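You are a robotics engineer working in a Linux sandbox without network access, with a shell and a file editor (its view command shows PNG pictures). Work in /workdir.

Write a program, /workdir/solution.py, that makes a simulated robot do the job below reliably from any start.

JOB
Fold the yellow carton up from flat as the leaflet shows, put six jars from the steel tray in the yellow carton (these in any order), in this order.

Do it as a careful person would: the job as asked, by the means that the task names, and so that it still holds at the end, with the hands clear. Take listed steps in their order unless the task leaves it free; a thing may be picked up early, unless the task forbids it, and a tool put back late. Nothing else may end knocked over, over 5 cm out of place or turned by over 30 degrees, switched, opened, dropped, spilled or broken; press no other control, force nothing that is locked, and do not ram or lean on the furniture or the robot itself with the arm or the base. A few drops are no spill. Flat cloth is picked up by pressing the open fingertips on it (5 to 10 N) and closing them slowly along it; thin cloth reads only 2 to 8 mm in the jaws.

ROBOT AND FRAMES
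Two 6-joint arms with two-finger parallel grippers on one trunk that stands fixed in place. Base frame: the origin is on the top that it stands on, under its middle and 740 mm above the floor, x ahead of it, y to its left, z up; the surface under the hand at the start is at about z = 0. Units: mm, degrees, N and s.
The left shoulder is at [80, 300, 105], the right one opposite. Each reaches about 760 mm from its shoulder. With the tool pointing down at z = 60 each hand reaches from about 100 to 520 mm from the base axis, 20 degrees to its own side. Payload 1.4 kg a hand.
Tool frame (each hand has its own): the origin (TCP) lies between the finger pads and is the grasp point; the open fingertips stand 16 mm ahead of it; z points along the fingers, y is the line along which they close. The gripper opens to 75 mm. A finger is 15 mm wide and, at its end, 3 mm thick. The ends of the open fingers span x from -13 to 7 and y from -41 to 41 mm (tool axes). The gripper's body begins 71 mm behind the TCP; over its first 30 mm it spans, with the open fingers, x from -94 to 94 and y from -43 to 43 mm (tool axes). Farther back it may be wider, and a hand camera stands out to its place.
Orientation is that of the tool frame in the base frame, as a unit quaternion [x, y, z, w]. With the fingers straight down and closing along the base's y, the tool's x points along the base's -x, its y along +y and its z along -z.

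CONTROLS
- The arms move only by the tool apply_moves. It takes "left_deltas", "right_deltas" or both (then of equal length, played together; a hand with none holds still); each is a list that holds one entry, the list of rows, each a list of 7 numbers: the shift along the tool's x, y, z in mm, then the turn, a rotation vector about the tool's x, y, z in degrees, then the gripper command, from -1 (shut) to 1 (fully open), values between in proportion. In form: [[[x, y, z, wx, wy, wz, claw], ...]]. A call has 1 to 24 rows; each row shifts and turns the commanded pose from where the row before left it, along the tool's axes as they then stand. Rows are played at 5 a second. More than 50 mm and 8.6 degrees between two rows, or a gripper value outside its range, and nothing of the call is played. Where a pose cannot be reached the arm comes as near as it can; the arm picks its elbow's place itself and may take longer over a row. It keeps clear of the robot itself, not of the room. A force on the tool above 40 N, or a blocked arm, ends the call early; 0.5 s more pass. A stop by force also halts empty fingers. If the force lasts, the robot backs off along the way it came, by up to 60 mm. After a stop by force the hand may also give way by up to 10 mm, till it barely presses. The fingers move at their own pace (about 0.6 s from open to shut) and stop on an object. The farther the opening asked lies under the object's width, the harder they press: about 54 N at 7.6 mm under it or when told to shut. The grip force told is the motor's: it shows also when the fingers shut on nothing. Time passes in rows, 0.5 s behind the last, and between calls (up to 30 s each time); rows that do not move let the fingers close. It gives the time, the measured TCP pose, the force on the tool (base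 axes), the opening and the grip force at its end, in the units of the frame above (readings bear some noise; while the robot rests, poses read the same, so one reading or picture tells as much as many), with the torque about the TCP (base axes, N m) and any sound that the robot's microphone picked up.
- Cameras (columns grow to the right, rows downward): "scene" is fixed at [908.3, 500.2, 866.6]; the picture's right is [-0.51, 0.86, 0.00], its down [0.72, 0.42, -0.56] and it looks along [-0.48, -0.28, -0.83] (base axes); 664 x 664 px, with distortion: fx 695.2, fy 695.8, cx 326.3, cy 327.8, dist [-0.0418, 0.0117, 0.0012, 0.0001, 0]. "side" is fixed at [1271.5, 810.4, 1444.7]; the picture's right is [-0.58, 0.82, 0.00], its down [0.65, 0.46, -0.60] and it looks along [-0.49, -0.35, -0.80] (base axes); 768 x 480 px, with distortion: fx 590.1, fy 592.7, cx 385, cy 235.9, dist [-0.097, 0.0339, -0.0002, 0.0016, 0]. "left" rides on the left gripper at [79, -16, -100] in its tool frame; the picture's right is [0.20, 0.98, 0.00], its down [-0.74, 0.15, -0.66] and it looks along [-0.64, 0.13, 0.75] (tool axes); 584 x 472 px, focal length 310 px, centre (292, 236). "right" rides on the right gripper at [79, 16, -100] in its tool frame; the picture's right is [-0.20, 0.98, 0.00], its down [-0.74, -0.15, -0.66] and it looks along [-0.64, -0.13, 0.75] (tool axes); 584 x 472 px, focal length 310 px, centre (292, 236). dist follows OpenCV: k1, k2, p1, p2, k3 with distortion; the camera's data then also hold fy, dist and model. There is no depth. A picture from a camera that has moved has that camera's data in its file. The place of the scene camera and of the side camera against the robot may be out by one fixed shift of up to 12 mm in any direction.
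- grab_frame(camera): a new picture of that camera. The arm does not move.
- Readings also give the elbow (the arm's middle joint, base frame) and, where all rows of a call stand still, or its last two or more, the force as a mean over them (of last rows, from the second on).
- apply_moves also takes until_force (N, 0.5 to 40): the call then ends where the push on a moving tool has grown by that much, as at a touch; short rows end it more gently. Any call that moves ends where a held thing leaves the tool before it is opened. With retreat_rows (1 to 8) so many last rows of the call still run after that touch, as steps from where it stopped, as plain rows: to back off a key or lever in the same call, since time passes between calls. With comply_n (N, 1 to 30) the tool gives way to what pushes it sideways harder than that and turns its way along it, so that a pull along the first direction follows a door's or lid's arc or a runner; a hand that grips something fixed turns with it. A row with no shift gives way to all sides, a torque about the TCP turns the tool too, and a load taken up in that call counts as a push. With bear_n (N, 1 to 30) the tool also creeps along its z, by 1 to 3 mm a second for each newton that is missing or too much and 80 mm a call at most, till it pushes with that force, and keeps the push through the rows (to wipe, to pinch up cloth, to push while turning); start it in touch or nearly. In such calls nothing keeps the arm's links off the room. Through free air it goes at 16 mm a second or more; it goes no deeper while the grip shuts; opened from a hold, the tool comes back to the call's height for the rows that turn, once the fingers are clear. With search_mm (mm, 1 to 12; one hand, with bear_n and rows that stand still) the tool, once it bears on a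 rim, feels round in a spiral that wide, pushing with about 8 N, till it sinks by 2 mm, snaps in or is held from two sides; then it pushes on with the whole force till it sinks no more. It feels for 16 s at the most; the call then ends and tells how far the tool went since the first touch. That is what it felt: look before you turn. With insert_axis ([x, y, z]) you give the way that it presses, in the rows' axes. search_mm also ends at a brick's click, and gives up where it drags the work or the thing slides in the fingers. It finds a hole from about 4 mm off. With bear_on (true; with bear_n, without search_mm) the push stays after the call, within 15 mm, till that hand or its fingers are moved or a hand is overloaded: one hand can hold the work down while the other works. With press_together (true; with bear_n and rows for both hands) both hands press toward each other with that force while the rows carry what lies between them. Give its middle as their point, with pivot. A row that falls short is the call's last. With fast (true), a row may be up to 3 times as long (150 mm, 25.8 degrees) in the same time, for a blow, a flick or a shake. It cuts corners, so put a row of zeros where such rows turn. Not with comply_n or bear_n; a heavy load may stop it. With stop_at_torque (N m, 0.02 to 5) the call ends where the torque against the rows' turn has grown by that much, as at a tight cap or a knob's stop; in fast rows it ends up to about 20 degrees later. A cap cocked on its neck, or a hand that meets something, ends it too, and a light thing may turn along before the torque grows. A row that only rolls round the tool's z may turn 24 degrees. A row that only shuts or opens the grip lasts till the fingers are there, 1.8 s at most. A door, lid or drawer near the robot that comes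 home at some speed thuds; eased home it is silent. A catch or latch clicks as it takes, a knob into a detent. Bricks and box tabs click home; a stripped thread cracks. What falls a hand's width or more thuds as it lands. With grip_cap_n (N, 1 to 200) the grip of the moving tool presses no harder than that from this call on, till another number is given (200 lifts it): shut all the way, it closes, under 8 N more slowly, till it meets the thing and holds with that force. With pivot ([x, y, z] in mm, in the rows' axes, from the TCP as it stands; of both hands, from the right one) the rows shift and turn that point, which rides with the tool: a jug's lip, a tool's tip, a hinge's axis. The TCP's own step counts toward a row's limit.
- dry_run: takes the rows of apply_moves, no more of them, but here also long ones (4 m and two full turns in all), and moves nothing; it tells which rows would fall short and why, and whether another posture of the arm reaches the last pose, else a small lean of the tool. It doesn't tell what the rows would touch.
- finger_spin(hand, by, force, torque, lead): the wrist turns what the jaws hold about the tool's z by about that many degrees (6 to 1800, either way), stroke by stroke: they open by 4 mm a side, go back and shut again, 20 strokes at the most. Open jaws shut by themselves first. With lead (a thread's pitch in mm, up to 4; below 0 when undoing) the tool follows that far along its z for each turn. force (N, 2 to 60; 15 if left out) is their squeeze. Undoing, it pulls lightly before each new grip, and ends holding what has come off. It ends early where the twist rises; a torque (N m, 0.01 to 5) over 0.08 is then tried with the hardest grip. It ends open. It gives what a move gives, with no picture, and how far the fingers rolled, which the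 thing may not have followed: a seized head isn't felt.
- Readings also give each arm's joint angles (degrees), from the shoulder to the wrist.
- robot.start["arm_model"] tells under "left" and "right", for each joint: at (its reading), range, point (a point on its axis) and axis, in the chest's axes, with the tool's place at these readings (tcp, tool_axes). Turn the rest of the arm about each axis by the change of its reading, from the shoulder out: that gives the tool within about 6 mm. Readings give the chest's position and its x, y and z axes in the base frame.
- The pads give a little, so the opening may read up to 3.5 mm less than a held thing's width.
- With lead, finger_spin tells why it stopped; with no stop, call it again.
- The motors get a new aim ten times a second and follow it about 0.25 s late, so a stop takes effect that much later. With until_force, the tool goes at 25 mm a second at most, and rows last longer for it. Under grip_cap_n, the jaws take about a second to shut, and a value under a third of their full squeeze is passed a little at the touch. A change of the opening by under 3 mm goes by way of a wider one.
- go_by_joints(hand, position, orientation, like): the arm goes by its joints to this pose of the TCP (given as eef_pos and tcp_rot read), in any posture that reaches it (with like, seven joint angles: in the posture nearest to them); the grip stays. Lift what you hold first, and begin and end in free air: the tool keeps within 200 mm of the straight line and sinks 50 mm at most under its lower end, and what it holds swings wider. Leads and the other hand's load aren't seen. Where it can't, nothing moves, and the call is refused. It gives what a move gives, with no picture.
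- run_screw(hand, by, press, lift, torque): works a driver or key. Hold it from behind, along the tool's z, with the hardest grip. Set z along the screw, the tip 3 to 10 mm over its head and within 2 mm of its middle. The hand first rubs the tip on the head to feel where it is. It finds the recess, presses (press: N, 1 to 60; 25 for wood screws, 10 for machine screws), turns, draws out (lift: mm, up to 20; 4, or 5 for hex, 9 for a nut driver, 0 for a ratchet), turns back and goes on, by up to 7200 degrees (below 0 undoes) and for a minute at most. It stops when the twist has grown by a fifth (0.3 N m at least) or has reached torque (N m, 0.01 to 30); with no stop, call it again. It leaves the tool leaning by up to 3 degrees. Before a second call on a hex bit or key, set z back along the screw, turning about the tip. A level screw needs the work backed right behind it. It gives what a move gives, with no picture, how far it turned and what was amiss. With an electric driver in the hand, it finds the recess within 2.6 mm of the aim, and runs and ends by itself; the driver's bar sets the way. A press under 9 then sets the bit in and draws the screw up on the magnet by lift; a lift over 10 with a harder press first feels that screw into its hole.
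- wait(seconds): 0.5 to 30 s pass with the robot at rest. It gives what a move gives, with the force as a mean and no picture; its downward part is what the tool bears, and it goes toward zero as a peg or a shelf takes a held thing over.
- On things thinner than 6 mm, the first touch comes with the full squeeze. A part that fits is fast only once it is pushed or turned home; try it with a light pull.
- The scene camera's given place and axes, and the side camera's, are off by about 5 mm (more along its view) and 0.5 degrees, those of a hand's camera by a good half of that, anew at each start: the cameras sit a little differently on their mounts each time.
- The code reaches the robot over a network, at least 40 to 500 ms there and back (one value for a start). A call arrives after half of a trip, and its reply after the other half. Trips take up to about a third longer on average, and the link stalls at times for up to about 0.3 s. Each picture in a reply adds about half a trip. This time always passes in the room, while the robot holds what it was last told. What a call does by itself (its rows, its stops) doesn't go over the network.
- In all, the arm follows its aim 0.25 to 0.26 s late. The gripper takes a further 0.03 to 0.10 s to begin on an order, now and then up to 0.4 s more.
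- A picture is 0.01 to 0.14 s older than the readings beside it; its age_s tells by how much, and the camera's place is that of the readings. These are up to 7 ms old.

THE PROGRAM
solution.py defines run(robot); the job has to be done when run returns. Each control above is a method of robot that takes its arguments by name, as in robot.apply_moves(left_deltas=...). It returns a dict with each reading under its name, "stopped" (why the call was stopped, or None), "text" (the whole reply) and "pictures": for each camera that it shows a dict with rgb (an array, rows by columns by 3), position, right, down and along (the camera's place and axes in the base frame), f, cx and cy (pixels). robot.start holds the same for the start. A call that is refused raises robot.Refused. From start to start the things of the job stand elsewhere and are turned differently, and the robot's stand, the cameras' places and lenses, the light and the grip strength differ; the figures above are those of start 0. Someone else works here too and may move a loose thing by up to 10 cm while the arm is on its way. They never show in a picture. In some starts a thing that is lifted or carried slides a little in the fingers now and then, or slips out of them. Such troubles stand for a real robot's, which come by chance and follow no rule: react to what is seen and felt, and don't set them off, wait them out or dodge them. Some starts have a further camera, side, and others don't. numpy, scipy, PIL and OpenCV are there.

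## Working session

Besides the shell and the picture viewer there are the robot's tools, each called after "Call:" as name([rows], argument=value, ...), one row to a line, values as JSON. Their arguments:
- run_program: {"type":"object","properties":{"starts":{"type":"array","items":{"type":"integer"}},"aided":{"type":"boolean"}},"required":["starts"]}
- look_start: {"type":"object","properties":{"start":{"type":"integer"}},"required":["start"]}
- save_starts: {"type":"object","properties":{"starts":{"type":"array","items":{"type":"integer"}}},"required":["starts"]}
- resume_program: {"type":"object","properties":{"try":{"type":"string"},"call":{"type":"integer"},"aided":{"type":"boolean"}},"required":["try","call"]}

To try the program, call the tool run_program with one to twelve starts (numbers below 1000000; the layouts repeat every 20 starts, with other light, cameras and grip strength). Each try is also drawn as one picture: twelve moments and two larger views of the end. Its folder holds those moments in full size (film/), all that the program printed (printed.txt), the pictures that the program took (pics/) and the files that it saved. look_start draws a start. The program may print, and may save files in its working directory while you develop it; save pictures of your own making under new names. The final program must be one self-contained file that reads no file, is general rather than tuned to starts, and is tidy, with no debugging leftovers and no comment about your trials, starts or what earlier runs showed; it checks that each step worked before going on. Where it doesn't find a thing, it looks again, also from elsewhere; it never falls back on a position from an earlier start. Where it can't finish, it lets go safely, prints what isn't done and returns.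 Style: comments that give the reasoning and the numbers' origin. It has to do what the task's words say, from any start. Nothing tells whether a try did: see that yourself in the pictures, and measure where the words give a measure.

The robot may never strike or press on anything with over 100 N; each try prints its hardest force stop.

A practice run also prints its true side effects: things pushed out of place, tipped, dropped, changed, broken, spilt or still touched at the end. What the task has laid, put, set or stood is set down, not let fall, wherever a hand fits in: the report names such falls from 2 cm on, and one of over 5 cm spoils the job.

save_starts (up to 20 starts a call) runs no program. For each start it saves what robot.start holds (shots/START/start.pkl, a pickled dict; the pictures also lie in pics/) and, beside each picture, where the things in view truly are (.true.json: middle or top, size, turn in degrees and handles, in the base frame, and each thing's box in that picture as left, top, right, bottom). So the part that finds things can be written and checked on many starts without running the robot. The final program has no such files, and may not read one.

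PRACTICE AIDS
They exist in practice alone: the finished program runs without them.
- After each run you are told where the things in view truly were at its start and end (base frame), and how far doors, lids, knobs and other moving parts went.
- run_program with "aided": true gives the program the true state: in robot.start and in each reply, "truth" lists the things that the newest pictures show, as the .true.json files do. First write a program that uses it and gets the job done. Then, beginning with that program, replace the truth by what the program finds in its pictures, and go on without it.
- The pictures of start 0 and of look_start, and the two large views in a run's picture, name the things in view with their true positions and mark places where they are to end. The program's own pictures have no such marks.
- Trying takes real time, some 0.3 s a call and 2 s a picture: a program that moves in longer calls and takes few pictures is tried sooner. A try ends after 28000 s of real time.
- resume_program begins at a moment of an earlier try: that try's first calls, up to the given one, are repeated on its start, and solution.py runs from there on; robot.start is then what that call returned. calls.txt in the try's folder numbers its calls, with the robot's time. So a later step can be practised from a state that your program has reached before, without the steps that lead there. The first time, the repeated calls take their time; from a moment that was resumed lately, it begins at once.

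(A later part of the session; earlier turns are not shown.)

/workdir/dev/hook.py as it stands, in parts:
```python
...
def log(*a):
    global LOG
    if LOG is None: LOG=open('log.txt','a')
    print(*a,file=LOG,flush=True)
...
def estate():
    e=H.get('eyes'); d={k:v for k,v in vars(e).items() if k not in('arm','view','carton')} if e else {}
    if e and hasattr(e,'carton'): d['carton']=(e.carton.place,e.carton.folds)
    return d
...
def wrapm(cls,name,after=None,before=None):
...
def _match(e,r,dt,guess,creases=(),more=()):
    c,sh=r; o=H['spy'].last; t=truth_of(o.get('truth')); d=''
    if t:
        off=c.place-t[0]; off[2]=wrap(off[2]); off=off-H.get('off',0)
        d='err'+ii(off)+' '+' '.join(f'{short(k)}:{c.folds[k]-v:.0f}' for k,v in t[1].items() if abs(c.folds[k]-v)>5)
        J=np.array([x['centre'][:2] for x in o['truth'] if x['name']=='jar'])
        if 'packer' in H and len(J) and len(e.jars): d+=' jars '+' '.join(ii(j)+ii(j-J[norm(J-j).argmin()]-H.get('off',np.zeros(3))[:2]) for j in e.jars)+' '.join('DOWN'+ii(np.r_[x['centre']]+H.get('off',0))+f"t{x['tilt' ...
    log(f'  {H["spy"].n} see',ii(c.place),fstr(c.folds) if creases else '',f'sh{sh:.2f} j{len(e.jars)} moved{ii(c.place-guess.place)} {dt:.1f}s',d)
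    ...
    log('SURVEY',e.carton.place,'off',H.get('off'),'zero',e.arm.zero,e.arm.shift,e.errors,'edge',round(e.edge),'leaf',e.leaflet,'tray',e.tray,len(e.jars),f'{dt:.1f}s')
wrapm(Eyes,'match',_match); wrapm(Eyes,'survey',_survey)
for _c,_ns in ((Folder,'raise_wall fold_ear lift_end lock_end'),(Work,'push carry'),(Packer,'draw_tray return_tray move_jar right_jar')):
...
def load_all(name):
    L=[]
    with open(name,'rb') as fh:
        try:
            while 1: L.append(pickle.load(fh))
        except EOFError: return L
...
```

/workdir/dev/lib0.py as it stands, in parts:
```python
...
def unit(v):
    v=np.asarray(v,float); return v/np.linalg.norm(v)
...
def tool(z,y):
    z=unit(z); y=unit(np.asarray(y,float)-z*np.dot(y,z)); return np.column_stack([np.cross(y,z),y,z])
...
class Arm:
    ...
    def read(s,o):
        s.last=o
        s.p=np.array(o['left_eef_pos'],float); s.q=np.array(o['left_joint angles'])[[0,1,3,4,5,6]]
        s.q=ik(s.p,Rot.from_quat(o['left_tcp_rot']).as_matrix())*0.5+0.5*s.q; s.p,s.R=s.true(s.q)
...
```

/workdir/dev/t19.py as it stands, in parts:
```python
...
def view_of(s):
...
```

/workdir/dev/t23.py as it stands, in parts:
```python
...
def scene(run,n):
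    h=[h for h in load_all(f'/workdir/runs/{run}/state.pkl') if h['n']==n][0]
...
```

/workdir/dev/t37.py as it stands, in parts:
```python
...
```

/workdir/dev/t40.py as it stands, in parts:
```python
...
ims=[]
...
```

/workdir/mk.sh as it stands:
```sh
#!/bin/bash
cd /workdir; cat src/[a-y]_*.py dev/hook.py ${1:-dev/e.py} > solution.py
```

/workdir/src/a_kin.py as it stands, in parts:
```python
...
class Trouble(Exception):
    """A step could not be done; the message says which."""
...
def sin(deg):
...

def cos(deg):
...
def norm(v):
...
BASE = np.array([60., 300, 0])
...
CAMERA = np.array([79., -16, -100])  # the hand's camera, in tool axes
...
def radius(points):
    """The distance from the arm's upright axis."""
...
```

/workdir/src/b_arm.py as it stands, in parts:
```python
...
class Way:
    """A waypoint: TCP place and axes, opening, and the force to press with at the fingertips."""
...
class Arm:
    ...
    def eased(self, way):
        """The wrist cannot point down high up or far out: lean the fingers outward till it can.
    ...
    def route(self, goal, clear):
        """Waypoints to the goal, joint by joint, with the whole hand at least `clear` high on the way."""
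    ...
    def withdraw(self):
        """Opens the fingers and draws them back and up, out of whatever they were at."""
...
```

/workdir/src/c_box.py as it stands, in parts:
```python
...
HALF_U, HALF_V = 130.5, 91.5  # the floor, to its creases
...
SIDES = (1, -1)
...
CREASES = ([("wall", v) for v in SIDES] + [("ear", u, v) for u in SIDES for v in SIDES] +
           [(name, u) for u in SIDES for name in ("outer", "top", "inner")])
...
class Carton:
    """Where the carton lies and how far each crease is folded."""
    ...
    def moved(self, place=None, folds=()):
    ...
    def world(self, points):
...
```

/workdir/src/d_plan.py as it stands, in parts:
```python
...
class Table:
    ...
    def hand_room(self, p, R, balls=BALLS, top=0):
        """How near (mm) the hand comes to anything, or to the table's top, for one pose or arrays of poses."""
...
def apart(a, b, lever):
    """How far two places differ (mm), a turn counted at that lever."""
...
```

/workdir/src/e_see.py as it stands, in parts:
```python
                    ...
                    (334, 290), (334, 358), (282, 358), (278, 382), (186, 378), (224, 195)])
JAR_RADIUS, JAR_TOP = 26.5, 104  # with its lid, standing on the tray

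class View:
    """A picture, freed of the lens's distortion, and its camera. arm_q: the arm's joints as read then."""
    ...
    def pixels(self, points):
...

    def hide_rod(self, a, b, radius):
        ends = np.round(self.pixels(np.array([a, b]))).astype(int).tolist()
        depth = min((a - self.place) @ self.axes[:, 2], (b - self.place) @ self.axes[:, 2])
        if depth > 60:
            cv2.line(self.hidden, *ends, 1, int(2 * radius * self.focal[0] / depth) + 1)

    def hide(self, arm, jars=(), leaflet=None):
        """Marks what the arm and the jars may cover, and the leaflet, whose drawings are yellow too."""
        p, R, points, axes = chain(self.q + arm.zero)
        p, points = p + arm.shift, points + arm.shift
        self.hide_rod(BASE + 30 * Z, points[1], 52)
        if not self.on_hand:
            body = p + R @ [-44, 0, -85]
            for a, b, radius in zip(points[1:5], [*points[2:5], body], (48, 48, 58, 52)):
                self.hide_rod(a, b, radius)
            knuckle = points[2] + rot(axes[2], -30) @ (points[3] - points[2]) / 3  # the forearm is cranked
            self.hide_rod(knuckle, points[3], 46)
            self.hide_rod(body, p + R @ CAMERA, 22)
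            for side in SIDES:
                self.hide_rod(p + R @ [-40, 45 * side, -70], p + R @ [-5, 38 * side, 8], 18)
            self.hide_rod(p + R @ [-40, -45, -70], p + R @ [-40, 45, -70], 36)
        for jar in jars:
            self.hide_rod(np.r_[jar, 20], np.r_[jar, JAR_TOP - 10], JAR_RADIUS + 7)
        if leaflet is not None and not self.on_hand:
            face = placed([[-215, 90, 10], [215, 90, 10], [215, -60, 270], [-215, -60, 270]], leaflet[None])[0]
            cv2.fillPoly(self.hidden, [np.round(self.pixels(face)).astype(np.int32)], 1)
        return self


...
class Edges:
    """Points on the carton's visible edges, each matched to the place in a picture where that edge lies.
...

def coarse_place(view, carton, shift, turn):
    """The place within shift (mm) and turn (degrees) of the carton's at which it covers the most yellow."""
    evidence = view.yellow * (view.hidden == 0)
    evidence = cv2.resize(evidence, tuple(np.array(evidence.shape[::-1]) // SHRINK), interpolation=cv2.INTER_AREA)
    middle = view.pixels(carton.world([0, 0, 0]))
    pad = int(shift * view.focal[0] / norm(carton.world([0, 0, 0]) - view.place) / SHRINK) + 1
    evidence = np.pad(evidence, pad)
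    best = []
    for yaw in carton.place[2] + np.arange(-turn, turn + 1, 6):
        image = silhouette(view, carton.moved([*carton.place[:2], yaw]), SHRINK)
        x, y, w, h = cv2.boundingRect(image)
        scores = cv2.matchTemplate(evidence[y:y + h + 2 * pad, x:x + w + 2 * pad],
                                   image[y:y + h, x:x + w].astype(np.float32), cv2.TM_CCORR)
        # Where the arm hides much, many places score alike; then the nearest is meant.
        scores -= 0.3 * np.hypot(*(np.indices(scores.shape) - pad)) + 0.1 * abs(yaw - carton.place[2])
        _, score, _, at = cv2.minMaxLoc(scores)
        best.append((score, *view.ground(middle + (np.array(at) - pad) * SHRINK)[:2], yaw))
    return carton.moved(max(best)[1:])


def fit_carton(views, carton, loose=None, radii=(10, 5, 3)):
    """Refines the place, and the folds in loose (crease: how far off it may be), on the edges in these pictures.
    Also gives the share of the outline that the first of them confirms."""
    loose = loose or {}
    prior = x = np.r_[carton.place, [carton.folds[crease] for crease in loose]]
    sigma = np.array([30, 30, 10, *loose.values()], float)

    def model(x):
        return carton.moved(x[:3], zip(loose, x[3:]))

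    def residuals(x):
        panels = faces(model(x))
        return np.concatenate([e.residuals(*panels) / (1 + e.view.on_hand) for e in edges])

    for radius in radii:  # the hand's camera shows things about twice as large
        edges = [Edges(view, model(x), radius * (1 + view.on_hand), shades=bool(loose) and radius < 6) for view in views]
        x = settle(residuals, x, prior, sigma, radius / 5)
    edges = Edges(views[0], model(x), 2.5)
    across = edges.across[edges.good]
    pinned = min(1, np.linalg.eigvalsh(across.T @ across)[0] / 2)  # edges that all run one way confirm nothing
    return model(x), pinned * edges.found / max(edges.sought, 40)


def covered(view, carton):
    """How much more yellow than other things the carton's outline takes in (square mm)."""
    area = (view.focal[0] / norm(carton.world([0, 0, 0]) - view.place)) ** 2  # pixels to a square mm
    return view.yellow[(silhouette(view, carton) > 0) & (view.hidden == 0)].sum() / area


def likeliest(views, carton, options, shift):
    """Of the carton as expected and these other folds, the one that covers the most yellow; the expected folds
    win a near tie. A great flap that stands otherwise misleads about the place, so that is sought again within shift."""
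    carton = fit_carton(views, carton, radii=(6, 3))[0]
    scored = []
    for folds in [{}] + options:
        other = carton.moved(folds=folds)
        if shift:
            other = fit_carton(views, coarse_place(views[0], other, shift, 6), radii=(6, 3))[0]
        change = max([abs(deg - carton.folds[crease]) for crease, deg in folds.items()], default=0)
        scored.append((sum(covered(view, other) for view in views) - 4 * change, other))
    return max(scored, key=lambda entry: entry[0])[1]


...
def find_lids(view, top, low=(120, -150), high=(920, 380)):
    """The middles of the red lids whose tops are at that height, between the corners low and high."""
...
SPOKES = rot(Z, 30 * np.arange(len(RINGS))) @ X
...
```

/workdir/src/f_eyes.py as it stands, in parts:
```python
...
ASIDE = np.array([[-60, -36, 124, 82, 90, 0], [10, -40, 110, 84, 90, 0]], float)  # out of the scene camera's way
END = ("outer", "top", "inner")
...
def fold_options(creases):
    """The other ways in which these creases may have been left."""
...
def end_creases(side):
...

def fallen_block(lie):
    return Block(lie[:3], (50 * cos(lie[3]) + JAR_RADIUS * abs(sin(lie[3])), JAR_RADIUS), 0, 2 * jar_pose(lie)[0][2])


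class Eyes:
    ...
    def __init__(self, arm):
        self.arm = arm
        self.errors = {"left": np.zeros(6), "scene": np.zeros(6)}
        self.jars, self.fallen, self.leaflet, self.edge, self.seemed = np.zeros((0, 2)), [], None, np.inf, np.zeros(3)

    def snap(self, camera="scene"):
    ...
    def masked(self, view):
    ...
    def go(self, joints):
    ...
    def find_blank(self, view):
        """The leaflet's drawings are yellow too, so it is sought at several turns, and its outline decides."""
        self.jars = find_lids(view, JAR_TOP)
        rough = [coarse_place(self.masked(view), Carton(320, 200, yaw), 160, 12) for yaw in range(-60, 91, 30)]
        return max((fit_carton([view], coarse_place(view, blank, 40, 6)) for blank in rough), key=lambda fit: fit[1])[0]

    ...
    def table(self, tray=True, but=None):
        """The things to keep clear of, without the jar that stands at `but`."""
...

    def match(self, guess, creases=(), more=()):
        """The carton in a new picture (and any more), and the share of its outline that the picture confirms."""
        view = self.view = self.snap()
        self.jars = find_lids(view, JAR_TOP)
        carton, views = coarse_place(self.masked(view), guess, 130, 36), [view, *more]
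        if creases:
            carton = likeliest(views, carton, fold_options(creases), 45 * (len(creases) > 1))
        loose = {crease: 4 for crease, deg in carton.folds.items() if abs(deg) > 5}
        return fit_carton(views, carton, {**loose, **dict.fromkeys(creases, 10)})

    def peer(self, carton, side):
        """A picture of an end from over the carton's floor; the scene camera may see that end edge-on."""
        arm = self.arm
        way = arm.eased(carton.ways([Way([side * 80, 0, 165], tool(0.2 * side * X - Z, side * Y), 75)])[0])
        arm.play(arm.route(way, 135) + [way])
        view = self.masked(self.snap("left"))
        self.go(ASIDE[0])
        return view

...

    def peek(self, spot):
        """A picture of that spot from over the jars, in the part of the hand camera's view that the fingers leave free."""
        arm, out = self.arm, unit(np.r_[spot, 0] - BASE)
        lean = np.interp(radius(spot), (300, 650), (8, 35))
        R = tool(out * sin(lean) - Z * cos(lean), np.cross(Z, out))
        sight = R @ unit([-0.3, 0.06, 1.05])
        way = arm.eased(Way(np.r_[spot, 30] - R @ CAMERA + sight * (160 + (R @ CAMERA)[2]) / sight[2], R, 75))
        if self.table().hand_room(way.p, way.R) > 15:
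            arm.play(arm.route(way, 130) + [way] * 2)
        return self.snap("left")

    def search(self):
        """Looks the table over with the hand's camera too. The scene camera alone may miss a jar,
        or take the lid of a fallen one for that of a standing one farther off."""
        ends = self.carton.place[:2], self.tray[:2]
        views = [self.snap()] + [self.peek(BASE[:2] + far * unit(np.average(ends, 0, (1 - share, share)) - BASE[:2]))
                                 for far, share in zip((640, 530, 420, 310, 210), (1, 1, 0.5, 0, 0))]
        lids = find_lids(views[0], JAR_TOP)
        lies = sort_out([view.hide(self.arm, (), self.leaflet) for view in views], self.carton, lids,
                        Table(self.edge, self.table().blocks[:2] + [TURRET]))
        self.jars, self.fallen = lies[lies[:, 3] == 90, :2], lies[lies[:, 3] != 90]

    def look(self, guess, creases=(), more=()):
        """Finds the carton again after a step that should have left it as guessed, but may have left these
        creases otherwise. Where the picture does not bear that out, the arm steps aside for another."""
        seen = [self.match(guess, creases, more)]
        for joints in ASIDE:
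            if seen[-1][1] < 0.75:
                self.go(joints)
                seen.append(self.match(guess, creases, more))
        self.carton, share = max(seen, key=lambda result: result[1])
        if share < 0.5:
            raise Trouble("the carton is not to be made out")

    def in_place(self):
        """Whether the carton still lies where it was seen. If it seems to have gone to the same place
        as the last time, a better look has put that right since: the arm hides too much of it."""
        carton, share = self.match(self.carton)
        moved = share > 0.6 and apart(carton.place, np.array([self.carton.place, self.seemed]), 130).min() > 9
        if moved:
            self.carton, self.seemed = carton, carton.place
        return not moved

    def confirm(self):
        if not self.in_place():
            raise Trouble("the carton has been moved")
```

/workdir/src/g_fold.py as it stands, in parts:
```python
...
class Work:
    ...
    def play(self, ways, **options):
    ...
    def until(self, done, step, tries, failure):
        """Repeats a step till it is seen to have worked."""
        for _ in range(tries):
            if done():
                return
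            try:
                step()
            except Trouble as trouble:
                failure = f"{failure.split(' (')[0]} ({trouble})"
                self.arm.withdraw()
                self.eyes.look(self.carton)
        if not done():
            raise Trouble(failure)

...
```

```bash
cd /workdir && cat src/h_jars.py
```

```text
# ---------------------------------------------------------------- the jars

GRIP_HEIGHT = 84  # over a jar's foot: on its lid and neck, so that it hangs upright
SLOTS = np.array([[u, v, 0] for u in (-78, 0, 78) for v in (-42, 42)], float)  # even room to walls and neighbours
EASY_REACH = 635  # further from the arm's axis, the hand lies so flat that its camera meets the carton's wall
SAG = 14  # a rising, loaded hand may truly be this much lower than its aim
JAR_HULL = np.array([[JAR_RADIUS * cos(a), JAR_RADIUS * sin(a), z - GRIP_HEIGHT] for a in range(0, 360, 45) for z in (0, 50)])
TRAY_RIM = np.vstack([np.linspace(a, b, 8) for a, b in zip(TRAY_CORNERS, np.roll(TRAY_CORNERS, 1, 0))])


def bearing(point):
    return angle(point[1] - BASE[1], point[0] - BASE[0])


def jar_way(spot, foot, heading, tilt, gap=0):
    """The grip on an upright jar whose foot is that high; the fingers lean out by tilt, toward heading."""
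    out = rot(Z, heading) @ X
    return Way([*spot[:2], foot + GRIP_HEIGHT], tool(out * sin(tilt) - Z * cos(tilt), np.cross(Z, out)), gap)


def end_grips(middles, axes, tilt, sign):
    """Grips on the lid end of jars in any poses. The fingers point to the foot, leaning by tilt toward the jar's own x."""
    R = axes @ tool(X * sin(tilt) - Z * cos(tilt), sign * Y)
    return middles + (GRIP_HEIGHT - 50) * axes[..., 2], R


def tray_stance(tips, sign):
    """Poses that put the shut tips there, leaning out no more than the reach asks, the camera to one side."""
    out = unit((tips - BASE) * [1, 1, 0])
    tilt = np.clip((radius(tips) - 430) * 0.225, 8, 62)[..., None]
    z, y = out * sin(tilt) - Z * cos(tilt), sign * (out * cos(tilt) + Z * sin(tilt))
    return tips - TIP * z, np.stack([np.cross(y, z), y, z], -1)


class Packer(Work):
    """Puts the jars in the finished carton."""

    def __init__(self, arm, eyes):
        super().__init__(arm, eyes)
        self.home, self.missed = eyes.tray, []

    def pack(self):
        self.until(lambda: self.loading_rating(self.carton.place[None])[0][0] < 500,
                   lambda: self.carry(self.loading_rating), 4, "the carton is not set down where it can be filled")
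        self.take_stock(tray=True)
        self.home = self.eyes.tray
        try:
            self.until(lambda: len(self.packed()) == 6, self.next_jar, 24, "not all six jars are in the carton")
        finally:
            self.until(lambda: self.astray(self.eyes.tray) < 1, self.return_tray, 7, "the tray is not back in its place")

    def loading_rating(self, places):
        """Wholly on the table, clear of the arm's foot, and short of where the tray will be drawn to."""
        reaches = radius(self.eyes.jars) if len(self.eyes.jars) else np.array([EASY_REACH])
        limit = max(385, reaches.min() - max(0, reaches.max() - EASY_REACH) - 100)
        corners = placed(self.carton.panels()["floor",][0], places)
        faults = [2 * (corners[..., 1].max(1) - self.eyes.edge + 8), radius(corners).max(1) - limit,
                  225 - radius(placed(SLOTS, places)).min(1), 0.5 * (40 - self.table().room(self.carton.rim(), places))]
        return (np.maximum(faults, 0) ** 2).sum(0), np.zeros(len(places), int)

    def inside(self, place, half):
        """Which of the jars stand within that rectangle."""
        return Block(place, half).distance(np.c_[self.eyes.jars, np.zeros(len(self.eyes.jars))]) < -10

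    def packed(self):
        return self.eyes.jars[self.inside(self.carton.place, (HALF_U, HALF_V))]

    def waiting(self):
        return self.eyes.jars[~self.inside(self.carton.place, (HALF_U, HALF_V))]

    def take_stock(self, tray=False, doubt=False, expected=None):
        """Finds the carton and all the jars, and the tray if asked. Unless six jars are seen to stand,
        one of them where it is expected, the arm steps aside for another look, and then searches."""
        eyes = self.eyes

        def unsure():
            return doubt or len(eyes.jars) != 6 or (expected is not None and norm(eyes.jars - expected).min() > 25)

        doubt = doubt or len(eyes.fallen) > 0
        eyes.look(self.carton)
        if unsure():
            eyes.go(ASIDE[0])
            eyes.look(self.carton)
        if unsure():
            eyes.search()
        if tray:
            eyes.tray = find_tray(eyes.view, eyes.tray[:2], eyes.tray[2] + np.arange(-36, 37, 2), 135, self.waiting())

    def next_jar(self):
        eyes = self.eyes
        if len(eyes.jars) + len(eyes.fallen) != 6:  # a hidden jar may stand in a slot that looks free
            self.take_stock()
        packed, waiting = self.packed(), self.waiting()
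        # A fallen jar comes first, as it may lie in the others' way; but they may as well be in its way.
        if (len(self.missed) < 4 or not len(waiting)) and any(map(self.right_jar, eyes.fallen)):
            return
        if not len(waiting):
            raise Trouble("a jar has fallen where the hand cannot take it" if len(eyes.fallen) else "a jar is not to be seen")
        off_slot = norm(packed[:, None] - self.carton.world(SLOTS)[:, :2]).min(1)
        if off_slot.max(initial=0) > 20 and len(self.free_slots()) < len(waiting):  # it takes up two places
            self.move_jar(packed[off_slot.argmax()])
        elif self.inside(eyes.tray, TRAY).sum() == len(waiting) and radius(waiting).max() > EASY_REACH + 15:
            self.draw_tray(waiting)
        else:
            self.move_jar(waiting[radius(waiting).argmin()])

    # ------------------------------------------------------------ the tray, whose far jars are out of reach

    def slide_tray(self, price):
        """One straight push of a fingertip on the tray's rim, from inside or from outside."""
        arm, eyes = self.arm, self.eyes
        fixed = Table(eyes.edge, eyes.table(False).blocks[:2] + self.carton.walls() + [TURRET])
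        jars = Table(eyes.edge, eyes.table(False).blocks[2:] + [POLE])
        rim = [(np.array([u, side * TRAY[1], 4]), side * Y) for side in SIDES for u in (-115, -65, -43, -20, 0, 20, 43, 65, 115)]
        rim += [(np.array([side * TRAY[0], v, 4]), side * X) for side in SIDES for v in (-70, -22, 0, 22, 70)]
        spots = [(spot - 6 * out, out) for spot, out in rim] + [(spot - 2 * out, -out) for spot, out in rim]  # it slopes
        spots += [(corner - 7 * np.sign(corner) + 4 * Z, unit(np.sign(corner))) for corner in TRAY_CORNERS]

        def stances(track, tips):
            """The side for the camera that lets the hand go farthest; and its room at each tip."""
            options, back = [], rot(Z, eyes.tray[2] - track[:, 2])  # the jars ride along with the tray
            for sign in SIDES:
                p, R = tray_stance(tips, sign)
                riding = np.einsum("nij,nj->ni", back, p - track * [1, 1, 0]) + eyes.tray * [1, 1, 0]
                options.append((sign, np.min([3 * ease(arm, p, R)[1], fixed.hand_room(p, R), fixed.clearance(tips) - 8,
                                              jars.hand_room(riding, back @ R, np.vstack([BALLS, FLANKS]), -99)], 0)))
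            return max(options, key=lambda option: (np.append(option[1] < 7, True).argmax(), option[1].min()))

        def inside(tips, inward):
            return inward[:2] @ (tips[0, :2] - eyes.tray[:2]) > 0

        def path(tips, inward):
            return run_up(tips, inward, 12 if inside(tips, inward) else 24)  # the rim is seen to about 10 mm

        def room(track):
            rims = placed(TRAY_RIM, track)
            return np.minimum.accumulate(np.minimum(fixed.clearance(rims).min(1), eyes.edge + 30 - rims[..., 1].max(1)))

        def blocked(track, tips, inward):
            if radius(tips[0]) > 715:
                return np.ones(len(track), bool)
            spare, tips = room(track), path(tips, inward)
            return (spare < min(0, spare[0] - 3)) | (stances(track, tips)[1] < 7) | (tips[:, 1] > eyes.edge - 18)

        def cost(track):
            return price(track) + np.maximum(0, 22 - room(track)) ** 2 / 3

        track, tips, inward = plan_shove(eyes.tray, spots, 90, blocked, cost, self.futile)
        sign = stances(track, path(tips, inward))[0]

        def check():
            seen = find_tray(eyes.masked(eyes.snap()), eyes.tray[:2], eyes.tray[2] + np.arange(-24, 25, 3), 110, self.waiting())
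            if apart(seen, eyes.tray, 80) > 25:
                self.take_stock(tray=True)
                raise Trouble("the tray has been moved")

        # The tip bears on the tray's floor or on the table, so that it cannot ride up over the rim.
        # Pushing away from the arm it digs in by itself, like a pole, and would jam if it were pressed down too.
        down, drag = (5, 1.5) if inside(tips, inward) else (2, 3)
        down *= 1 - 1.2 * max(0, unit(tips[-1] - tips[0]) @ unit(tips[0] - BASE))
        self.shove(path(tips, inward)[0], tips[0], tips[-1], lambda tip: Way(*tray_stance(tip, sign), 0),
                   down, drag + 0.6 * len(self.waiting()), check)
        eyes.tray = track[len(track) * 3 // 5]  # it is sought round here, whether it has gone all the way or not
        self.take_stock(tray=True)
        self.judge_push(track, tips, eyes.tray)

    def draw_tray(self, jars):
        tray = self.eyes.tray
        own = np.c_[jars - tray[:2], np.zeros(len(jars))] @ rot(Z, tray[2])
        self.slide_tray(lambda track: 10 * np.maximum(0, radius(placed(own, track)).max(1) - EASY_REACH + 10) +
                        wrap(track[:, 2] - self.home[2]) ** 2 / 2)

    def astray(self, places):
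        """How far the tray is from its own place. Under 1 is about half of what the task allows: 26 mm and 15 degrees."""
        return np.hypot(norm((places - self.home)[..., :2]) / 26, wrap(places[..., 2] - self.home[2]) / 15)

    def return_tray(self):
        self.take_stock(tray=True)
        if self.astray(self.eyes.tray) >= 1:
            self.slide_tray(lambda track: 260 * self.astray(track))

    # ------------------------------------------------------------ one jar

    def rooms(self, table, p, R, gap):
        """The room (mm, or 3 for each degree to a joint's limit) that the hand has in these poses."""
        half = max(gap, 53) / 2 + 4
        fingers = np.array([(x, side * half, z, 4) for side in SIDES for x, z in ((4, 12), (-6, 12), (4, -20), (-30, -20))])
        return np.minimum(3 * ease(self.arm, p, R)[1], table.hand_room(p, R, np.vstack([BALLS, fingers])))

    def room(self, table, ways, loaded=False):
        """The least room along these waypoints."""
        p, R = np.array([way.p for way in ways]), np.array([way.R for way in ways])
        room = self.rooms(table, p, R, ways[0].gap).min()
        return min(room, table.clearance(p[:, None] + JAR_HULL - SAG * Z).min()) if loaded else room

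    def passage(self, table, tilt, jar, heading, slot, final):
        """The way from just over the jar's place to over its slot, as low as the things between allow; and its room."""
        options = []
        lifted = jar - 14 * unit(jar - BASE[:2])
        for (foot, last), climb in itertools.product(((92, 76), (80, 76), (136, 124), (124, 124)), (0.25, 0.45, 0.7)):
            ways = [jar_way(lifted + (slot - lifted) * share, np.interp(share, (0, climb, 0.8, 1), (40, foot, foot, last)),
                            heading + (final - heading) * share, tilt) for share in np.linspace(0, 1, 13)]
            options.append((min(15, self.room(table, ways, True)), ways))
        return max(options, key=lambda option: option[0])

    def free_slots(self, but=None):
        """The empty places in the carton, the near ones first, each shifted a little away from jars that crowd it."""
        shifts = np.array([[u, v, 0] for u in range(-10, 11, 2) for v in range(-10, 11, 2)])
        slots = []
        for slot in SLOTS:
            spots = self.carton.world(slot + shifts)[:, :2]
            to_walls = ([HALF_U - 9, HALF_V - 2] - abs(slot + shifts)[:, :2]).min(1) - JAR_RADIUS
            to_jars = self.eyes.table(False, but).clearance(np.c_[spots, np.zeros(len(spots))]) - JAR_RADIUS
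            best = (np.minimum(np.minimum(to_walls + 12, to_jars), 25) - 0.2 * norm(shifts)).argmax()
            slots += [spots[best]] * bool(to_jars[best] > 8)
        return sorted(slots, key=radius)

    def nearer_spots(self, jar):
        """Places on the tray that other jars have left, nearer to the arm than this jar."""
        spots = placed(TRAY_JARS, self.eyes.tray[None])[0]
        free = (self.eyes.table(False).clearance(spots) > JAR_RADIUS + 17) & (radius(spots) < radius(jar) - 30)
        return sorted(spots[free, :2], key=radius)

    def plan_jar(self, jar, slots):
        """The room that the best plan leaves; the grip, the way to one of the slots, and the pose that sets the jar down."""
        table = self.eyes.table(but=jar).plus(self.carton.walls() + [TURRET])
        foot = JAR_TOP - 100 if Block(self.eyes.tray, TRAY).distance(np.r_[jar, 0]) < 0 else 0
        best = -4, None  # as a last resort a finger may brush a neighbour
        for tilt in range(15, 61, 5):
            grips = [(jar_way(jar, foot, bearing(jar) + turn, tilt, 75), bearing(jar) + turn) for turn in (0, -15, 15, -30, 30)]
            rooms = [min(12, self.room(table, [grip.but(back=back) for back in (0, 35, 70)] + [grip.but(15 * Z)])) for grip, _ in grips]
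            (grip, heading), grip_room = grips[np.argmax(rooms)], max(rooms)
            # Near slots are filled first, with the near jars, which allow the most upright hand.
            for slot in slots * bool(grip_room > best[0]):
                sets = [(jar_way(slot, CARD, bearing(slot) + turn, tilt, 66), bearing(slot) + turn)
                        for turn in (0, -10, 10, -20, 20, -35, 35, -50, 50)]
                rooms = [min(10, self.room(table, [way, way.but(40 * Z), way.but(20 * Z, back=50)])) for way, _ in sets]
                down, final = sets[np.argmax(rooms)]
                if max(rooms) > best[0]:
                    room, ways = self.passage(table, tilt, jar, heading, slot, final)
                    if min(room, grip_room, max(rooms)) > best[0]:
                        best = min(room, grip_room, max(rooms)), (grip, ways, down)
                if best[0] >= 8:
                    return best
        return best

    def has_jar(self):
        return self.arm.aim_gap < 20 and 44 < self.arm.gap < 60  # a lid reads 50 mm in the jaws

    def sag(self):
        """By how much the soft arm rests off its aim."""
        return np.clip(self.arm.aim.p - self.arm.now.p, -12, 12)

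    def take(self, above, grip):
        """Goes in and shuts the fingers; gives the aim that holds them at the grip."""
        arm, near = self.arm, grip.but(back=35)
        arm.play(arm.glide(above, near))
        there = arm.feasible(grip.but(self.sag()))
        arm.play(arm.glide(near, there, 12) + [there] + [there.but(gap=0)] * 3)
        return there.but(gap=0)

    def set_down(self, way, anyhow=False):
        """Lowers the jar and lets go of it; but not if it has come to stand on something else."""
        arm, seated = self.arm, way.but(self.sag(), gap=0)
        softly = [seated.but(4 * Z), seated.but(force=-4 * Z)]
        arm.play(arm.glide(arm.aim, seated.but(12 * Z), 20) + [arm.feasible(way) for way in softly])
        if not self.has_jar() or (arm.now.p[2] > way.p[2] + 18 and not anyhow):
            return False
        here = arm.now.but(gap=66)
        arm.play([here] * 3 + arm.glide(here, arm.eased(here.but(25 * Z, back=55)), 15), insist=True)
        return True

    def move_jar(self, jar):
        arm, eyes = self.arm, self.eyes
        room, plan = self.plan_jar(jar, self.free_slots(jar))
        if room < 6:  # taken again from nearer by, the jar allows a more upright hand
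            room, plan = max((room, plan), self.plan_jar(jar, self.nearer_spots(jar)), key=lambda option: option[0])
        if plan is None:
            raise Trouble("a jar is out of reach")
        grip, passage, down = plan
        above = arm.eased(grip.but(20 * Z, back=70))
        arm.play(arm.route(above, 130) + [above] * 2)
        if not eyes.sees_lid(jar):
            self.take_stock(tray=True, doubt=True)
            if not np.any(norm(eyes.jars - jar) < 6):
                raise Trouble("a jar has been moved")
            arm.play(arm.route(above, 130))
        there = self.take(above, grip)
        path = [arm.feasible(way) for way in [there.but(14 * Z)] + [way.but((there.p - grip.p) * Z) for way in passage]]
        if not (self.has_jar() and arm.play(path) and self.has_jar() and eyes.in_place() and self.set_down(down)):
            if self.has_jar():  # the way is barred, the carton moved or the slot taken, so the jar goes back
                arm.play(path[np.argmin([norm(way.p - arm.now.p) for way in path]):0:-1])
                self.set_down(grip, anyhow=True)
            arm.withdraw()
        self.take_stock(expected=down.p[:2])

    # ------------------------------------------------------------ a jar that has fallen over

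    def plan_righting(self, lie):
        """A grip on the jar, and a free spot where the same grip stands it up. The hand can lean by some 70 degrees
        there, so it must take the jar leaning toward its foot. Failing that, the jar is laid down nearer and turned."""
        eyes, (middle, axes) = self.eyes, jar_pose(lie)
        corners = placed(TRAY_CORNERS * 0.97, eyes.tray[None])[0, :, :2]
        rims = [Block([*(a + b) / 2, angle(*(b - a)[::-1])], (norm(b - a) / 2, 0), 4, RIM)
                for a, b in zip(corners, np.roll(corners, 1, 0))]
        table = eyes.table(False, lie[:2]).plus(self.carton.walls() + rims + [TURRET])
        lies = np.mgrid[200:620:20, 40:eyes.edge - 55:20, 0:360:15, 0:91:90].reshape(4, -1).T
        lies = lies[radius(lies) > 330]  # nearer by, the carton and the arm's foot hem a jar in
        middles, goals = jar_pose(lies)
        ends = (middles[:, None] + [[-30], [0], [30]] * goals[:, None, :, 2]) * [1, 1, 0]
        spare = table.plus([Block(self.carton.place, (HALF_U, HALF_V), 15)]).clearance(ends).min(1) - JAR_RADIUS
        handy = (radius(lies) < 550) & (cos(lies[:, 2] - bearing(lies.T)) < 0.2)  # the lid does not point away from the arm
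        upright, laid = (np.flatnonzero((spare > 10) & kind) for kind in (lies[:, 3] > 0, (lies[:, 3] == 0) & handy))
        some = np.r_[upright, laid, laid]
        rolls = np.r_[0 * upright, np.repeat((-12, 12), len(laid))]
        goals, merits = (middles[some], goals[some] @ rot(Z, rolls)), np.minimum(spare[some], 40) / 10 + lies[some, 3] / 12

        def rooms(p, R, gap):
            return np.min([self.rooms(table, at, R, gap) for at in (p, p + 40 * Z, p - 45 * R[..., 2] + 10 * Z)], 0)

        best, turns = (-np.inf, None), np.arange(-40, 41, 5)
        for tilt, sign in itertools.product(range(20, 141, 10), SIDES):
            p, R = end_grips(middle, axes @ rot(Z, turns), tilt, sign)
            taking = np.minimum(rooms(p, R, 66), 9) - 0.12 * abs(turns)  # on a slant, the lower finger rolls the jar away
            grip = Way(p[taking.argmax()], R[taking.argmax()], 66 + np.clip(2 * taking.max(), 0, 9))
            tried = sum(norm(rotvec(grip.R.T @ other.R)) < 15 for other in self.missed)
            if taking.max() > -12 and taking.max() + merits.max(initial=-np.inf) - 5 * tried > best[0]:
                p, R = end_grips(*goals, tilt, sign)
                setting = rooms(p, R, 66)
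                scores = np.where(setting > 3, np.minimum(setting / 2, taking.max()) + merits - 5 * tried, -np.inf)
                if scores.max() > best[0]:
                    best = scores.max(), (grip, Way(p[scores.argmax()], R[scores.argmax()], 66))
        return best[1]

    def right_jar(self, lie):
        """Tries to stand the jar up; False if there is no way to."""
        arm, plan = self.arm, self.plan_righting(lie)
        if plan is None:
            return False
        grip, down = plan
        above = arm.eased(grip.but(20 * Z, back=70))
        arm.play(arm.route(arm.eased(above.but(max(0, 125 - lowest(above)) * Z)), 130))
        arm.play(arm.glide(arm.aim, above))
        there = self.take(above, grip)
        self.missed = [] if self.has_jar() else self.missed + [grip]
        lifted, over = (arm.eased(way.but((235 - way.p[2]) * Z, gap=0)) for way in (there, down))  # clear of standing jars
        if self.has_jar() and arm.play(arm.glide(there, lifted)) and arm.play(arm.route(over, 125)):
            arm.play(arm.glide(over, down.but(45 * Z, gap=0)))
            self.set_down(down, anyhow=True)
        arm.withdraw()
        self.take_stock()
        return True
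```

```bash
cd /workdir && rm -rf src_old1 && cp -r src src_old6 && python3 - <<'E'
p='src/e_see.py'; s=open(p).read()
s=s.replace('''JAR_RADIUS, JAR_TOP = 26.5, 104''','''# The trunk's mast, neck and head, which a camera behind the robot must look past: rods' ends and radii, with 8 mm to spare.
MAST = [((0, 0, 100), (-158, 0, 555), 26), ((-158, 0, 555), (-158, 0, 700), 26), ((-108, -30, 665), (-108, 30, 665), 42)]
JAR_RADIUS, JAR_TOP = 26.5, 104''')
old=s[s.index("    def hide_rod"):s.index("    def hide(")]
new='''    def hide_rod(self, a, b, radius):
        for ball in np.linspace(a, b, int(3 * norm(np.subtract(b, a)) / radius) + 2):
            if (ball - self.place) @ self.axes[:, 2] > 1.5 * radius:
                ring = ball + radius * SPOKES[:12] @ tool(ball - self.place, self.axes[:, 1]).T
                cv2.fillConvexPoly(self.hidden, np.round(self.pixels(ring)).astype(np.int32), 1)

'''
s=s.replace(old,new)
s=s.replace('''            self.hide_rod(body, p + R @ CAMERA, 22)
''','''            self.hide_rod(body, p + R @ CAMERA, 22)
            for rod in MAST:
                self.hide_rod(*rod)
''').replace('"""Marks what the arm and the jars may cover','"""Marks what the robot and the jars may cover')
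open(p,'w').write(s)
E
sed -i '/for z in range(0,701,100)/,+2d' dev/t40.py; sed -i 's/480\/im/330\/im/g' dev/t40.py; python3 dev/t40.py 188:scene 192:scene 165:side 196:side
```

```text
[-254. -107.  793.]
[-261. -174.  744.]
[-195. -204.  820.]
[-181. -173.  878.]
```

View /workdir/v/a.png

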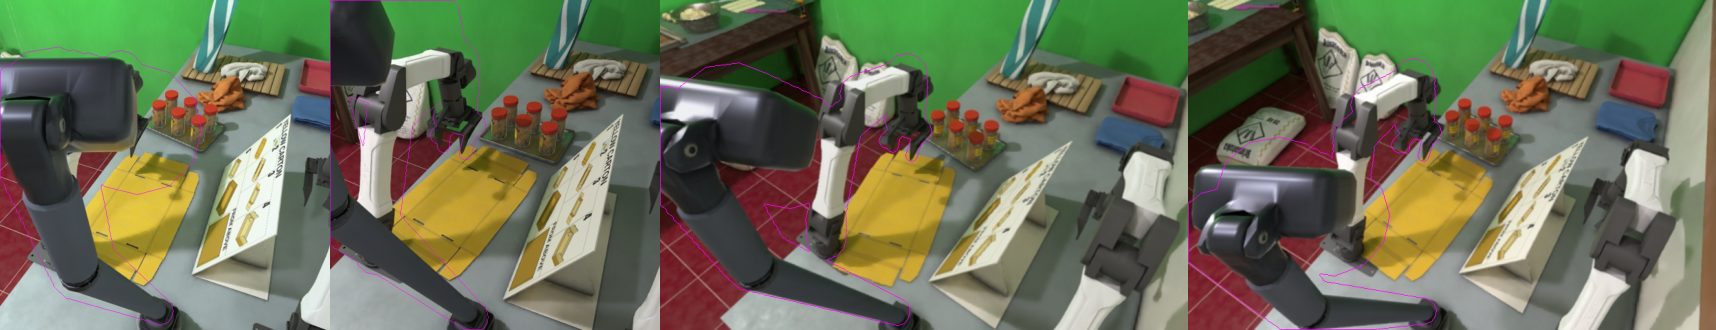

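```bash
cd /workdir && diff -r src src_old6 | head -40; python3 - <<'E'
exec(open('/workdir/dev/t19.py').read().split('if __name__')[0])
np.set_printoptions(precision=2)
for n,cam in((188,'scene'),(192,'scene'),(165,'side'),(196,'side')):
    st=pickle.load(open(f'/workdir/shots/{n}/start.pkl','rb')); v=View(st['pictures'][cam],np.zeros(6))
    for a,b,r in MAST: v.hide_rod(a,b,r/3)
    m=v.hidden>0; print(n,np.percentile(v.tint[m],[1,50,99]),np.percentile(v.red[m],[1,50,99]),np.percentile(v.rgb.max(2)[m],[1,50,90,99]))
E
```

```text
diff -r src/e_see.py src_old6/e_see.py
6,7d5
< # The trunk's mast, neck and head, which a camera behind the robot must look past: rods' ends and radii, with 8 mm to spare.
< MAST = [((0, 0, 100), (-158, 0, 555), 26), ((-158, 0, 555), (-158, 0, 700), 26), ((-108, -30, 665), (-108, 30, 665), 42)]
86,89c84,87
<         for ball in np.linspace(a, b, int(3 * norm(np.subtract(b, a)) / radius) + 2):
<             if (ball - self.place) @ self.axes[:, 2] > 1.5 * radius:
<                 ring = ball + radius * SPOKES[:12] @ tool(ball - self.place, self.axes[:, 1]).T
<                 cv2.fillConvexPoly(self.hidden, np.round(self.pixels(ring)).astype(np.int32), 1)
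---
>         ends = np.round(self.pixels(np.array([a, b]))).astype(int).tolist()
>         depth = min((a - self.place) @ self.axes[:, 2], (b - self.place) @ self.axes[:, 2])
>         if depth > 60:
>             cv2.line(self.hidden, *ends, 1, int(2 * radius * self.focal[0] / depth) + 1)
92c90
<         """Marks what the robot and the jars may cover, and the leaflet, whose drawings are yellow too."""
---
>         """Marks what the arm and the jars may cover, and the leaflet, whose drawings are yellow too."""
103,104d100
<             for rod in MAST:
<                 self.hide_rod(*rod)
188 [-0.15 -0.11  0.31] [-0.35 -0.11  0.08] [ 17.12  64.83  90.91 168.61]
192 [-0.11 -0.08  0.08] [-0.54 -0.09  0.49] [ 21.12  56.75 148.23 165.25]
165 [-0.11 -0.07  0.09] [-0.18 -0.07 -0.  ] [ 20.58  51.3   74.03 164.55]
196 [-0.12 -0.07  0.16] [-0.18 -0.07  0.1 ] [ 30.86  60.11 139.49 214.68]
```

```bash
cd /workdir && cp src_old6/e_see.py src/e_see.py && python3 - <<'E'
p='src/e_see.py'; s=open(p).read()
s=s.replace('''JAR_RADIUS, JAR_TOP = 26.5, 104''','''# The trunk's mast, neck and head, which a camera behind the robot must look past: the ends and radii of ample rods.
MAST = [((0, 0, 100), (-79, 0, 328), 26), ((-79, 0, 328), (-158, 0, 555), 26), ((-158, 0, 555), (-158, 0, 690), 26),
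        ((-108, -30, 665), (-108, 30, 665), 42)]
JAR_RADIUS, JAR_TOP = 26.5, 104''')
s=s.replace('''        """Marks what the arm and the jars may cover, and the leaflet, whose drawings are yellow too."""
''','''        """Marks what the robot and the jars may cover, and the leaflet, whose drawings are yellow too."""
        for rod in MAST * (not self.on_hand):
            self.hide_rod(*rod)
        self.hidden &= cv2.dilate(np.uint8(self.yellow < 0), np.ones((7, 7), np.uint8))  # the mast is grey
''')
# fit_carton: pooled share
old=s[s.index("    edges = Edges(views[0], model(x), 2.5)"):s.index("def covered")]
new='''    edges = [Edges(view, model(x), 8 if view.on_hand else 2.5) for view in views]
    # Edges that all run one way confirm nothing.
    pinned = min(1, sum(np.linalg.eigvalsh(e.across[e.good].T @ e.across[e.good])[0] for e in edges) / 2)
    return model(x), pinned * sum(e.found for e in edges) / max(sum(e.sought for e in edges), 40)


'''
s=s.replace(old,new).replace("Also gives the share of the outline that the first of them confirms.","Also gives the share of the outline that they confirm.")
open(p,'w').write(s)

p='src/f_eyes.py'; s=open(p).read()
old=s[s.index("    def match("):s.index("    def peer(")]
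new='''    def scene(self):
        """A new picture of the scene camera, with the jars found in it."""
        self.view = self.snap()
        self.jars = find_lids(self.view, JAR_TOP)
        return self.masked(self.view)

    def match(self, guess, creases=(), more=()):
        """The carton in a new picture (and any more), and the share of its outline that they confirm."""
        return find_carton([self.scene(), *more], guess, creases)

'''
s=s.replace(old,new)
old=s[s.index("    def look("):s.index("    def in_place(")]
new='''    def look(self, guess, creases=(), more=()):
        """Finds the carton again after a step that should have left it as guessed, but may have left these
        creases otherwise. A surprise is not taken on trust from one picture, in which the arm may hide much."""
        carton, share = self.match(guess, creases, more)
        surprise = apart(carton.place, guess.place, 130) > 45 or any(abs(carton.folds[c] - guess.folds[c]) > 20 for c in creases)
        self.carton = self.study(guess, creases, more) if share < 0.75 or surprise else carton

    def study(self, guess, creases=(), more=()):
        """The carton, from the hand's camera over both its ends, and from the scene camera with the arm aside.
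        If its outline still does not fit, some other crease is not as it was thought to be."""
        views = [self.masked(self.peek(guess.world(side * HALF_U * X)[:2])) for side in SIDES] + list(more)
        for joints in ASIDE:
            self.go(joints)
            views.insert(0, self.scene())
        carton, share = find_carton(views, guess, creases)
        for other in [*map(end_creases, SIDES)] + [[crease] for crease in CREASES if crease[0] not in END]:
            if share < 0.75 and (found := find_carton(views, guess.moved(folds=carton.folds), other))[1] > share + 0.1:
                carton, share = found
        if share < 0.5:
            raise Trouble("the carton is not to be made out")
        return carton

'''
s=s.replace(old,new)
s=s.replace('''def fallen_block(''','''def find_carton(views, guess, creases):
    """The carton near the guess, with these creases as they are seen; and the share of its outline that is confirmed."""
    carton = coarse_place([view for view in views if not view.on_hand], guess, 130, 36)
    if creases:
        carton = likeliest(views, carton, fold_options(creases), 45 * (len(creases) > 1))
    loose = {crease: 4 for crease, deg in carton.folds.items() if abs(deg) > 5}
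    return fit_carton(views, carton, {**loose, **dict.fromkeys(creases, 10)})


def fallen_block(''').replace("carton = coarse_place([view for view in views if not view.on_hand], guess, 130, 36)","carton = coarse_place(views, guess, 130, 36)")
s=s.replace('''        rough = [coarse_place(self.masked(view), Carton(320, 200, yaw), 160, 12) for yaw in range(-60, 91, 30)]
        return max((fit_carton([view], coarse_place(view, blank, 40, 6)) for blank in rough), key=lambda fit: fit[1])[0]''','''        views = [self.masked(view)]
        rough = [coarse_place(views, Carton(320, 200, yaw), 160, 12) for yaw in range(-60, 91, 30)]
        return max((fit_carton(views, coarse_place(views, blank, 40, 6)) for blank in rough), key=lambda fit: fit[1])[0]''')
open(p,'w').write(s)

p='src/e_see.py'; s=open(p).read()
s=s.replace('''def coarse_place(view, carton, shift, turn):
    """The place within shift (mm) and turn (degrees) of the carton's at which it covers the most yellow."""
    evidence = view.yellow * (view.hidden == 0)
''','''def coarse_place(views, carton, shift, turn):
    """The place within shift (mm) and turn (degrees) of the carton's at which it covers the most yellow,
    in the scene camera's pictures, of which the first is one."""
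    view, scenes = views[0], [view for view in views if not view.on_hand]
    evidence = np.clip(sum(scene.yellow * (scene.hidden == 0) for scene in scenes), -1, 1)
''').replace("coarse_place(views[0], other, shift, 6)","coarse_place(views, other, shift, 6)")
open(p,'w').write(s)
E
grep -n "coarse_place" src/*.py dev/*.py | cut -c1-110; grep -n "look(" src/*.py
```

```text
src/e_see.py:214:def coarse_place(views, carton, shift, turn):
src/e_see.py:273:            other = fit_carton(views, coarse_place(views, other, shift, 6), radii=(6, 3))[0]
src/f_eyes.py:27:    carton = coarse_place(views, guess, 130, 36)
src/f_eyes.py:61:        rough = [coarse_place(views, Carton(320, 200, yaw), 160, 12) for yaw in range(-60, 91
src/f_eyes.py:62:        return max((fit_carton(views, coarse_place(views, blank, 40, 6)) for blank in rough),
dev/t1.py:18:    c=coarse_place(v,Carton(320,200,0),160,84); c=coarse_place(v,c,40,6); return fit_carton(v,c)
dev/t33.py:14:        f,sh=fit_carton([v],coarse_place(v,c,130,36),loose); E=Edges(v,f,2.5); n=E.across[E.good
dev/t37.py:7:    f,sh=fit_carton([v],coarse_place(v,c,130,36),{k:4 for k,deg in c.folds.items() if abs(deg)>5}
src/f_eyes.py:97:        self.look(self.carton)
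src/f_eyes.py:158:    def look(self, guess, creases=(), more=()):
src/g_fold.py:212:                self.eyes.look(self.carton)
src/g_fold.py:309:        self.eyes.look(carton.moved(track[-1]))
src/g_fold.py:334:        self.eyes.look(carton)
src/g_fold.py:433:        self.eyes.look(self.carton.moved(folds={wall: rest}), [wall])
src/g_fold.py:464:        self.eyes.look(self.carton.moved(folds={ear: rest}), [ear])
src/g_fold.py:483:        self.eyes.look(self.carton.moved(folds={outer: rest}), end_creases(outer[1]))
src/g_fold.py:574:        self.eyes.look(guess, end_creases(side), [] if done else [self.eyes.peer(guess, side)])
src/h_jars.py:80:        eyes.look(self.carton)
src/h_jars.py:83:            eyes.look(self.carton)
```

```bash
cd /workdir && python3 - <<'E'
p='src/f_eyes.py'; s=open(p).read()
old=s[s.index("    def look("):s.index("    def in_place(")]
new='''    def look(self, guess, creases=(), more=()):
        """Finds the carton again after a step that should have left it as guessed, but may have left these
        creases otherwise. A surprise is not taken on trust from one picture, in which the arm may hide much."""
        carton, share = self.match(guess, creases, more)
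        bent = max([abs(carton.folds[crease] - guess.folds[crease]) for crease in creases], default=0)
        if share > 0.75 and bent < 20 and apart(carton.place, guess.place, 130) < 45:
            self.carton = carton
        else:
            self.study(guess, creases, more)

    def study(self, guess, creases=(), more=()):
        """Finds the carton with the hand's camera over both its ends, and with the scene camera while the arm
        stands aside. If its outline still does not fit, some other crease is not as it was thought to be."""
        near, views = [self.peek(guess.world(side * HALF_U * X)) for side in SIDES], []
        for joints in ASIDE:
            self.go(joints)
            views.append(self.scene())
        views += [*map(self.masked, near), *more]
        carton, share = find_carton(views, guess, creases)
        for other in [*map(end_creases, SIDES)] + [[crease] for crease in CREASES if crease[0] not in END]:
            if share < 0.75 and (found := find_carton(views, guess.moved(folds=carton.folds), other))[1] > share + 0.1:
                carton, share = found
        if share < 0.5:
            raise Trouble("the carton is not to be made out")
        self.carton = carton

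'''
s=s.replace(old,new)
old=s[s.index("    def peek("):s.index("        lids = find_lids(views[0], JAR_TOP)")]
new='''    def peek(self, spot):
        """A picture of that spot from over the jars, in the part of the hand camera's view that the fingers leave free."""
        arm, out, far = self.arm, unit(spot - BASE), max(210, radius(spot))  # nearer, the hand crowds the arm's foot
        lean = np.interp(far, (300, 650), (8, 35))
        R = tool(out * sin(lean) - Z * cos(lean), np.cross(Z, out))
        sight = R @ unit([-0.3, 0.06, 1.05])
        way = arm.eased(Way(BASE + far * out + 30 * Z - R @ CAMERA + sight * (160 + (R @ CAMERA)[2]) / sight[2], R, 75))
        if self.table(False).hand_room(way.p, way.R) > 15:
            arm.play(arm.route(way, 130) + [way] * 2)
        return self.snap("left")

    def search(self):
        """Looks the table over with the hand's camera too. The scene camera alone may miss a jar,
        or take the lid of a fallen one for that of a standing one farther off."""
        ends = np.array([self.carton.place, self.tray]) * [1, 1, 0]
        views = [self.snap()] + [self.peek(BASE + far * unit([1 - share, share] @ ends - BASE))
                                 for far, share in zip((640, 530, 420, 310, 210), (1, 1, 0.5, 0, 0))]
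'''
s=s.replace(old,new)
s=s.replace('''        self.jars, self.fallen, self.leaflet, self.edge, self.seemed = np.zeros((0, 2)), [], None, np.inf, np.zeros(3)
''','''        self.carton = self.tray = self.leaflet = self.view = None
        self.jars, self.fallen, self.edge, self.seemed = np.zeros((0, 2)), [], np.inf, np.zeros(3)
''')
open(p,'w').write(s)
p='src/g_fold.py'; s=open(p).read()
s=s.replace('''                self.arm.withdraw()
                self.eyes.look(self.carton)''','''                self.arm.withdraw()
                self.eyes.study(self.carton)''')
open(p,'w').write(s)
p='dev/hook.py'; s=open(p).read()
s=s.replace("if e and hasattr(e,'carton'):","if e and getattr(e,'carton',None) is not None:")
s=s.replace("wrapm(Eyes,'match',_match);","""_fc=find_carton
def find_carton(*a):
    r=_fc(*a); H.setdefault('sh',{})[id(r[0])]=r[1]; return r
def _study(e,r,dt,guess,creases=(),more=()): log('  TROUBLE study S'); _match(e,(e.carton,H['sh'][id(e.carton)]),dt,guess,creases)
wrapm(Eyes,'study',_study); wrapm(Eyes,'match',_match);""")
open(p,'w').write(s)
E
sed -i 's/coarse_place(v,c/coarse_place([v],c/' dev/t37.py
cat > dev/t43.py <<'E'
# find_carton on saved scene shots: RUN guess(x,y,yaw) side folds n n ..
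exec(open('/workdir/dev/t19.py').read().split('if __name__')[0])
S={s['n']:s for s in load_all(glob.glob(f'/workdir/runs/{sys.argv[1]}')[0]+'/shots.pkl')}; V=[]
for n in sys.argv[5:]:
    s=S[int(n)]; arm,v=view_of(s); e=s['eyes']; V.append(v.hide(arm,find_lids(v,JAR_TOP) if not v.on_hand else e['jars'],e['leaflet']))
cr=end_creases(int(sys.argv[3])); g=Carton(*eval(sys.argv[2]),e['carton'][1]).moved(folds=zip(cr,eval(sys.argv[4])))
for k in ((),cr):
    c,sh=find_carton(V,g,k); print(c.place,[round(c.folds[x]) for x in cr],round(sh,2),end='  |  ')
print()
E
python3 dev/t43.py 043_start133 357,328,-54 -1 52,0,0 114 116; python3 dev/t43.py 043_start133 390,290,-54 -1 4,38,0 114 116;  python3 dev/t43.py 043_start188 379,263,-61 -1 52,0,0 103;  python3 dev/t43.py 043_start188 460,280,135 -1 90,80,100 111 113; python3 dev/t43.py 037_start121 333,217,-98 -1 50,52,30 202 206 200;  python3 dev/t43.py 038_start135 378,146,-97 -1 50,52,30 262 266 260
```

```text
[357. 326. -54.] [51, 0, 0] 0.9  |  [357. 326. -54.] [54, 8, 17] 0.96  |  
[386. 285. -56.] [4, 41, 0] 0.7  |  [357. 326. -54.] [84, 76, 53] 0.98  |  
[378. 268. -61.] [52, 0, 0] 1.0  |  [378. 268. -61.] [52, 0, 0] 1.0  |  
[520. 253. 142.] [91, 77, 96] 0.07  |  [470. 272. 136.] [57, -1, -2] 0.06  |  
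[318. 133. -98.] [46, 50, 29] 0.58  |  [318. 132. -98.] [28, 58, 11] 0.99  |  
[380.  70. -92.] [45, 60, 35] 0.9  |  [378.   5. -92.] [24, -1, -3] 0.71  |  
```

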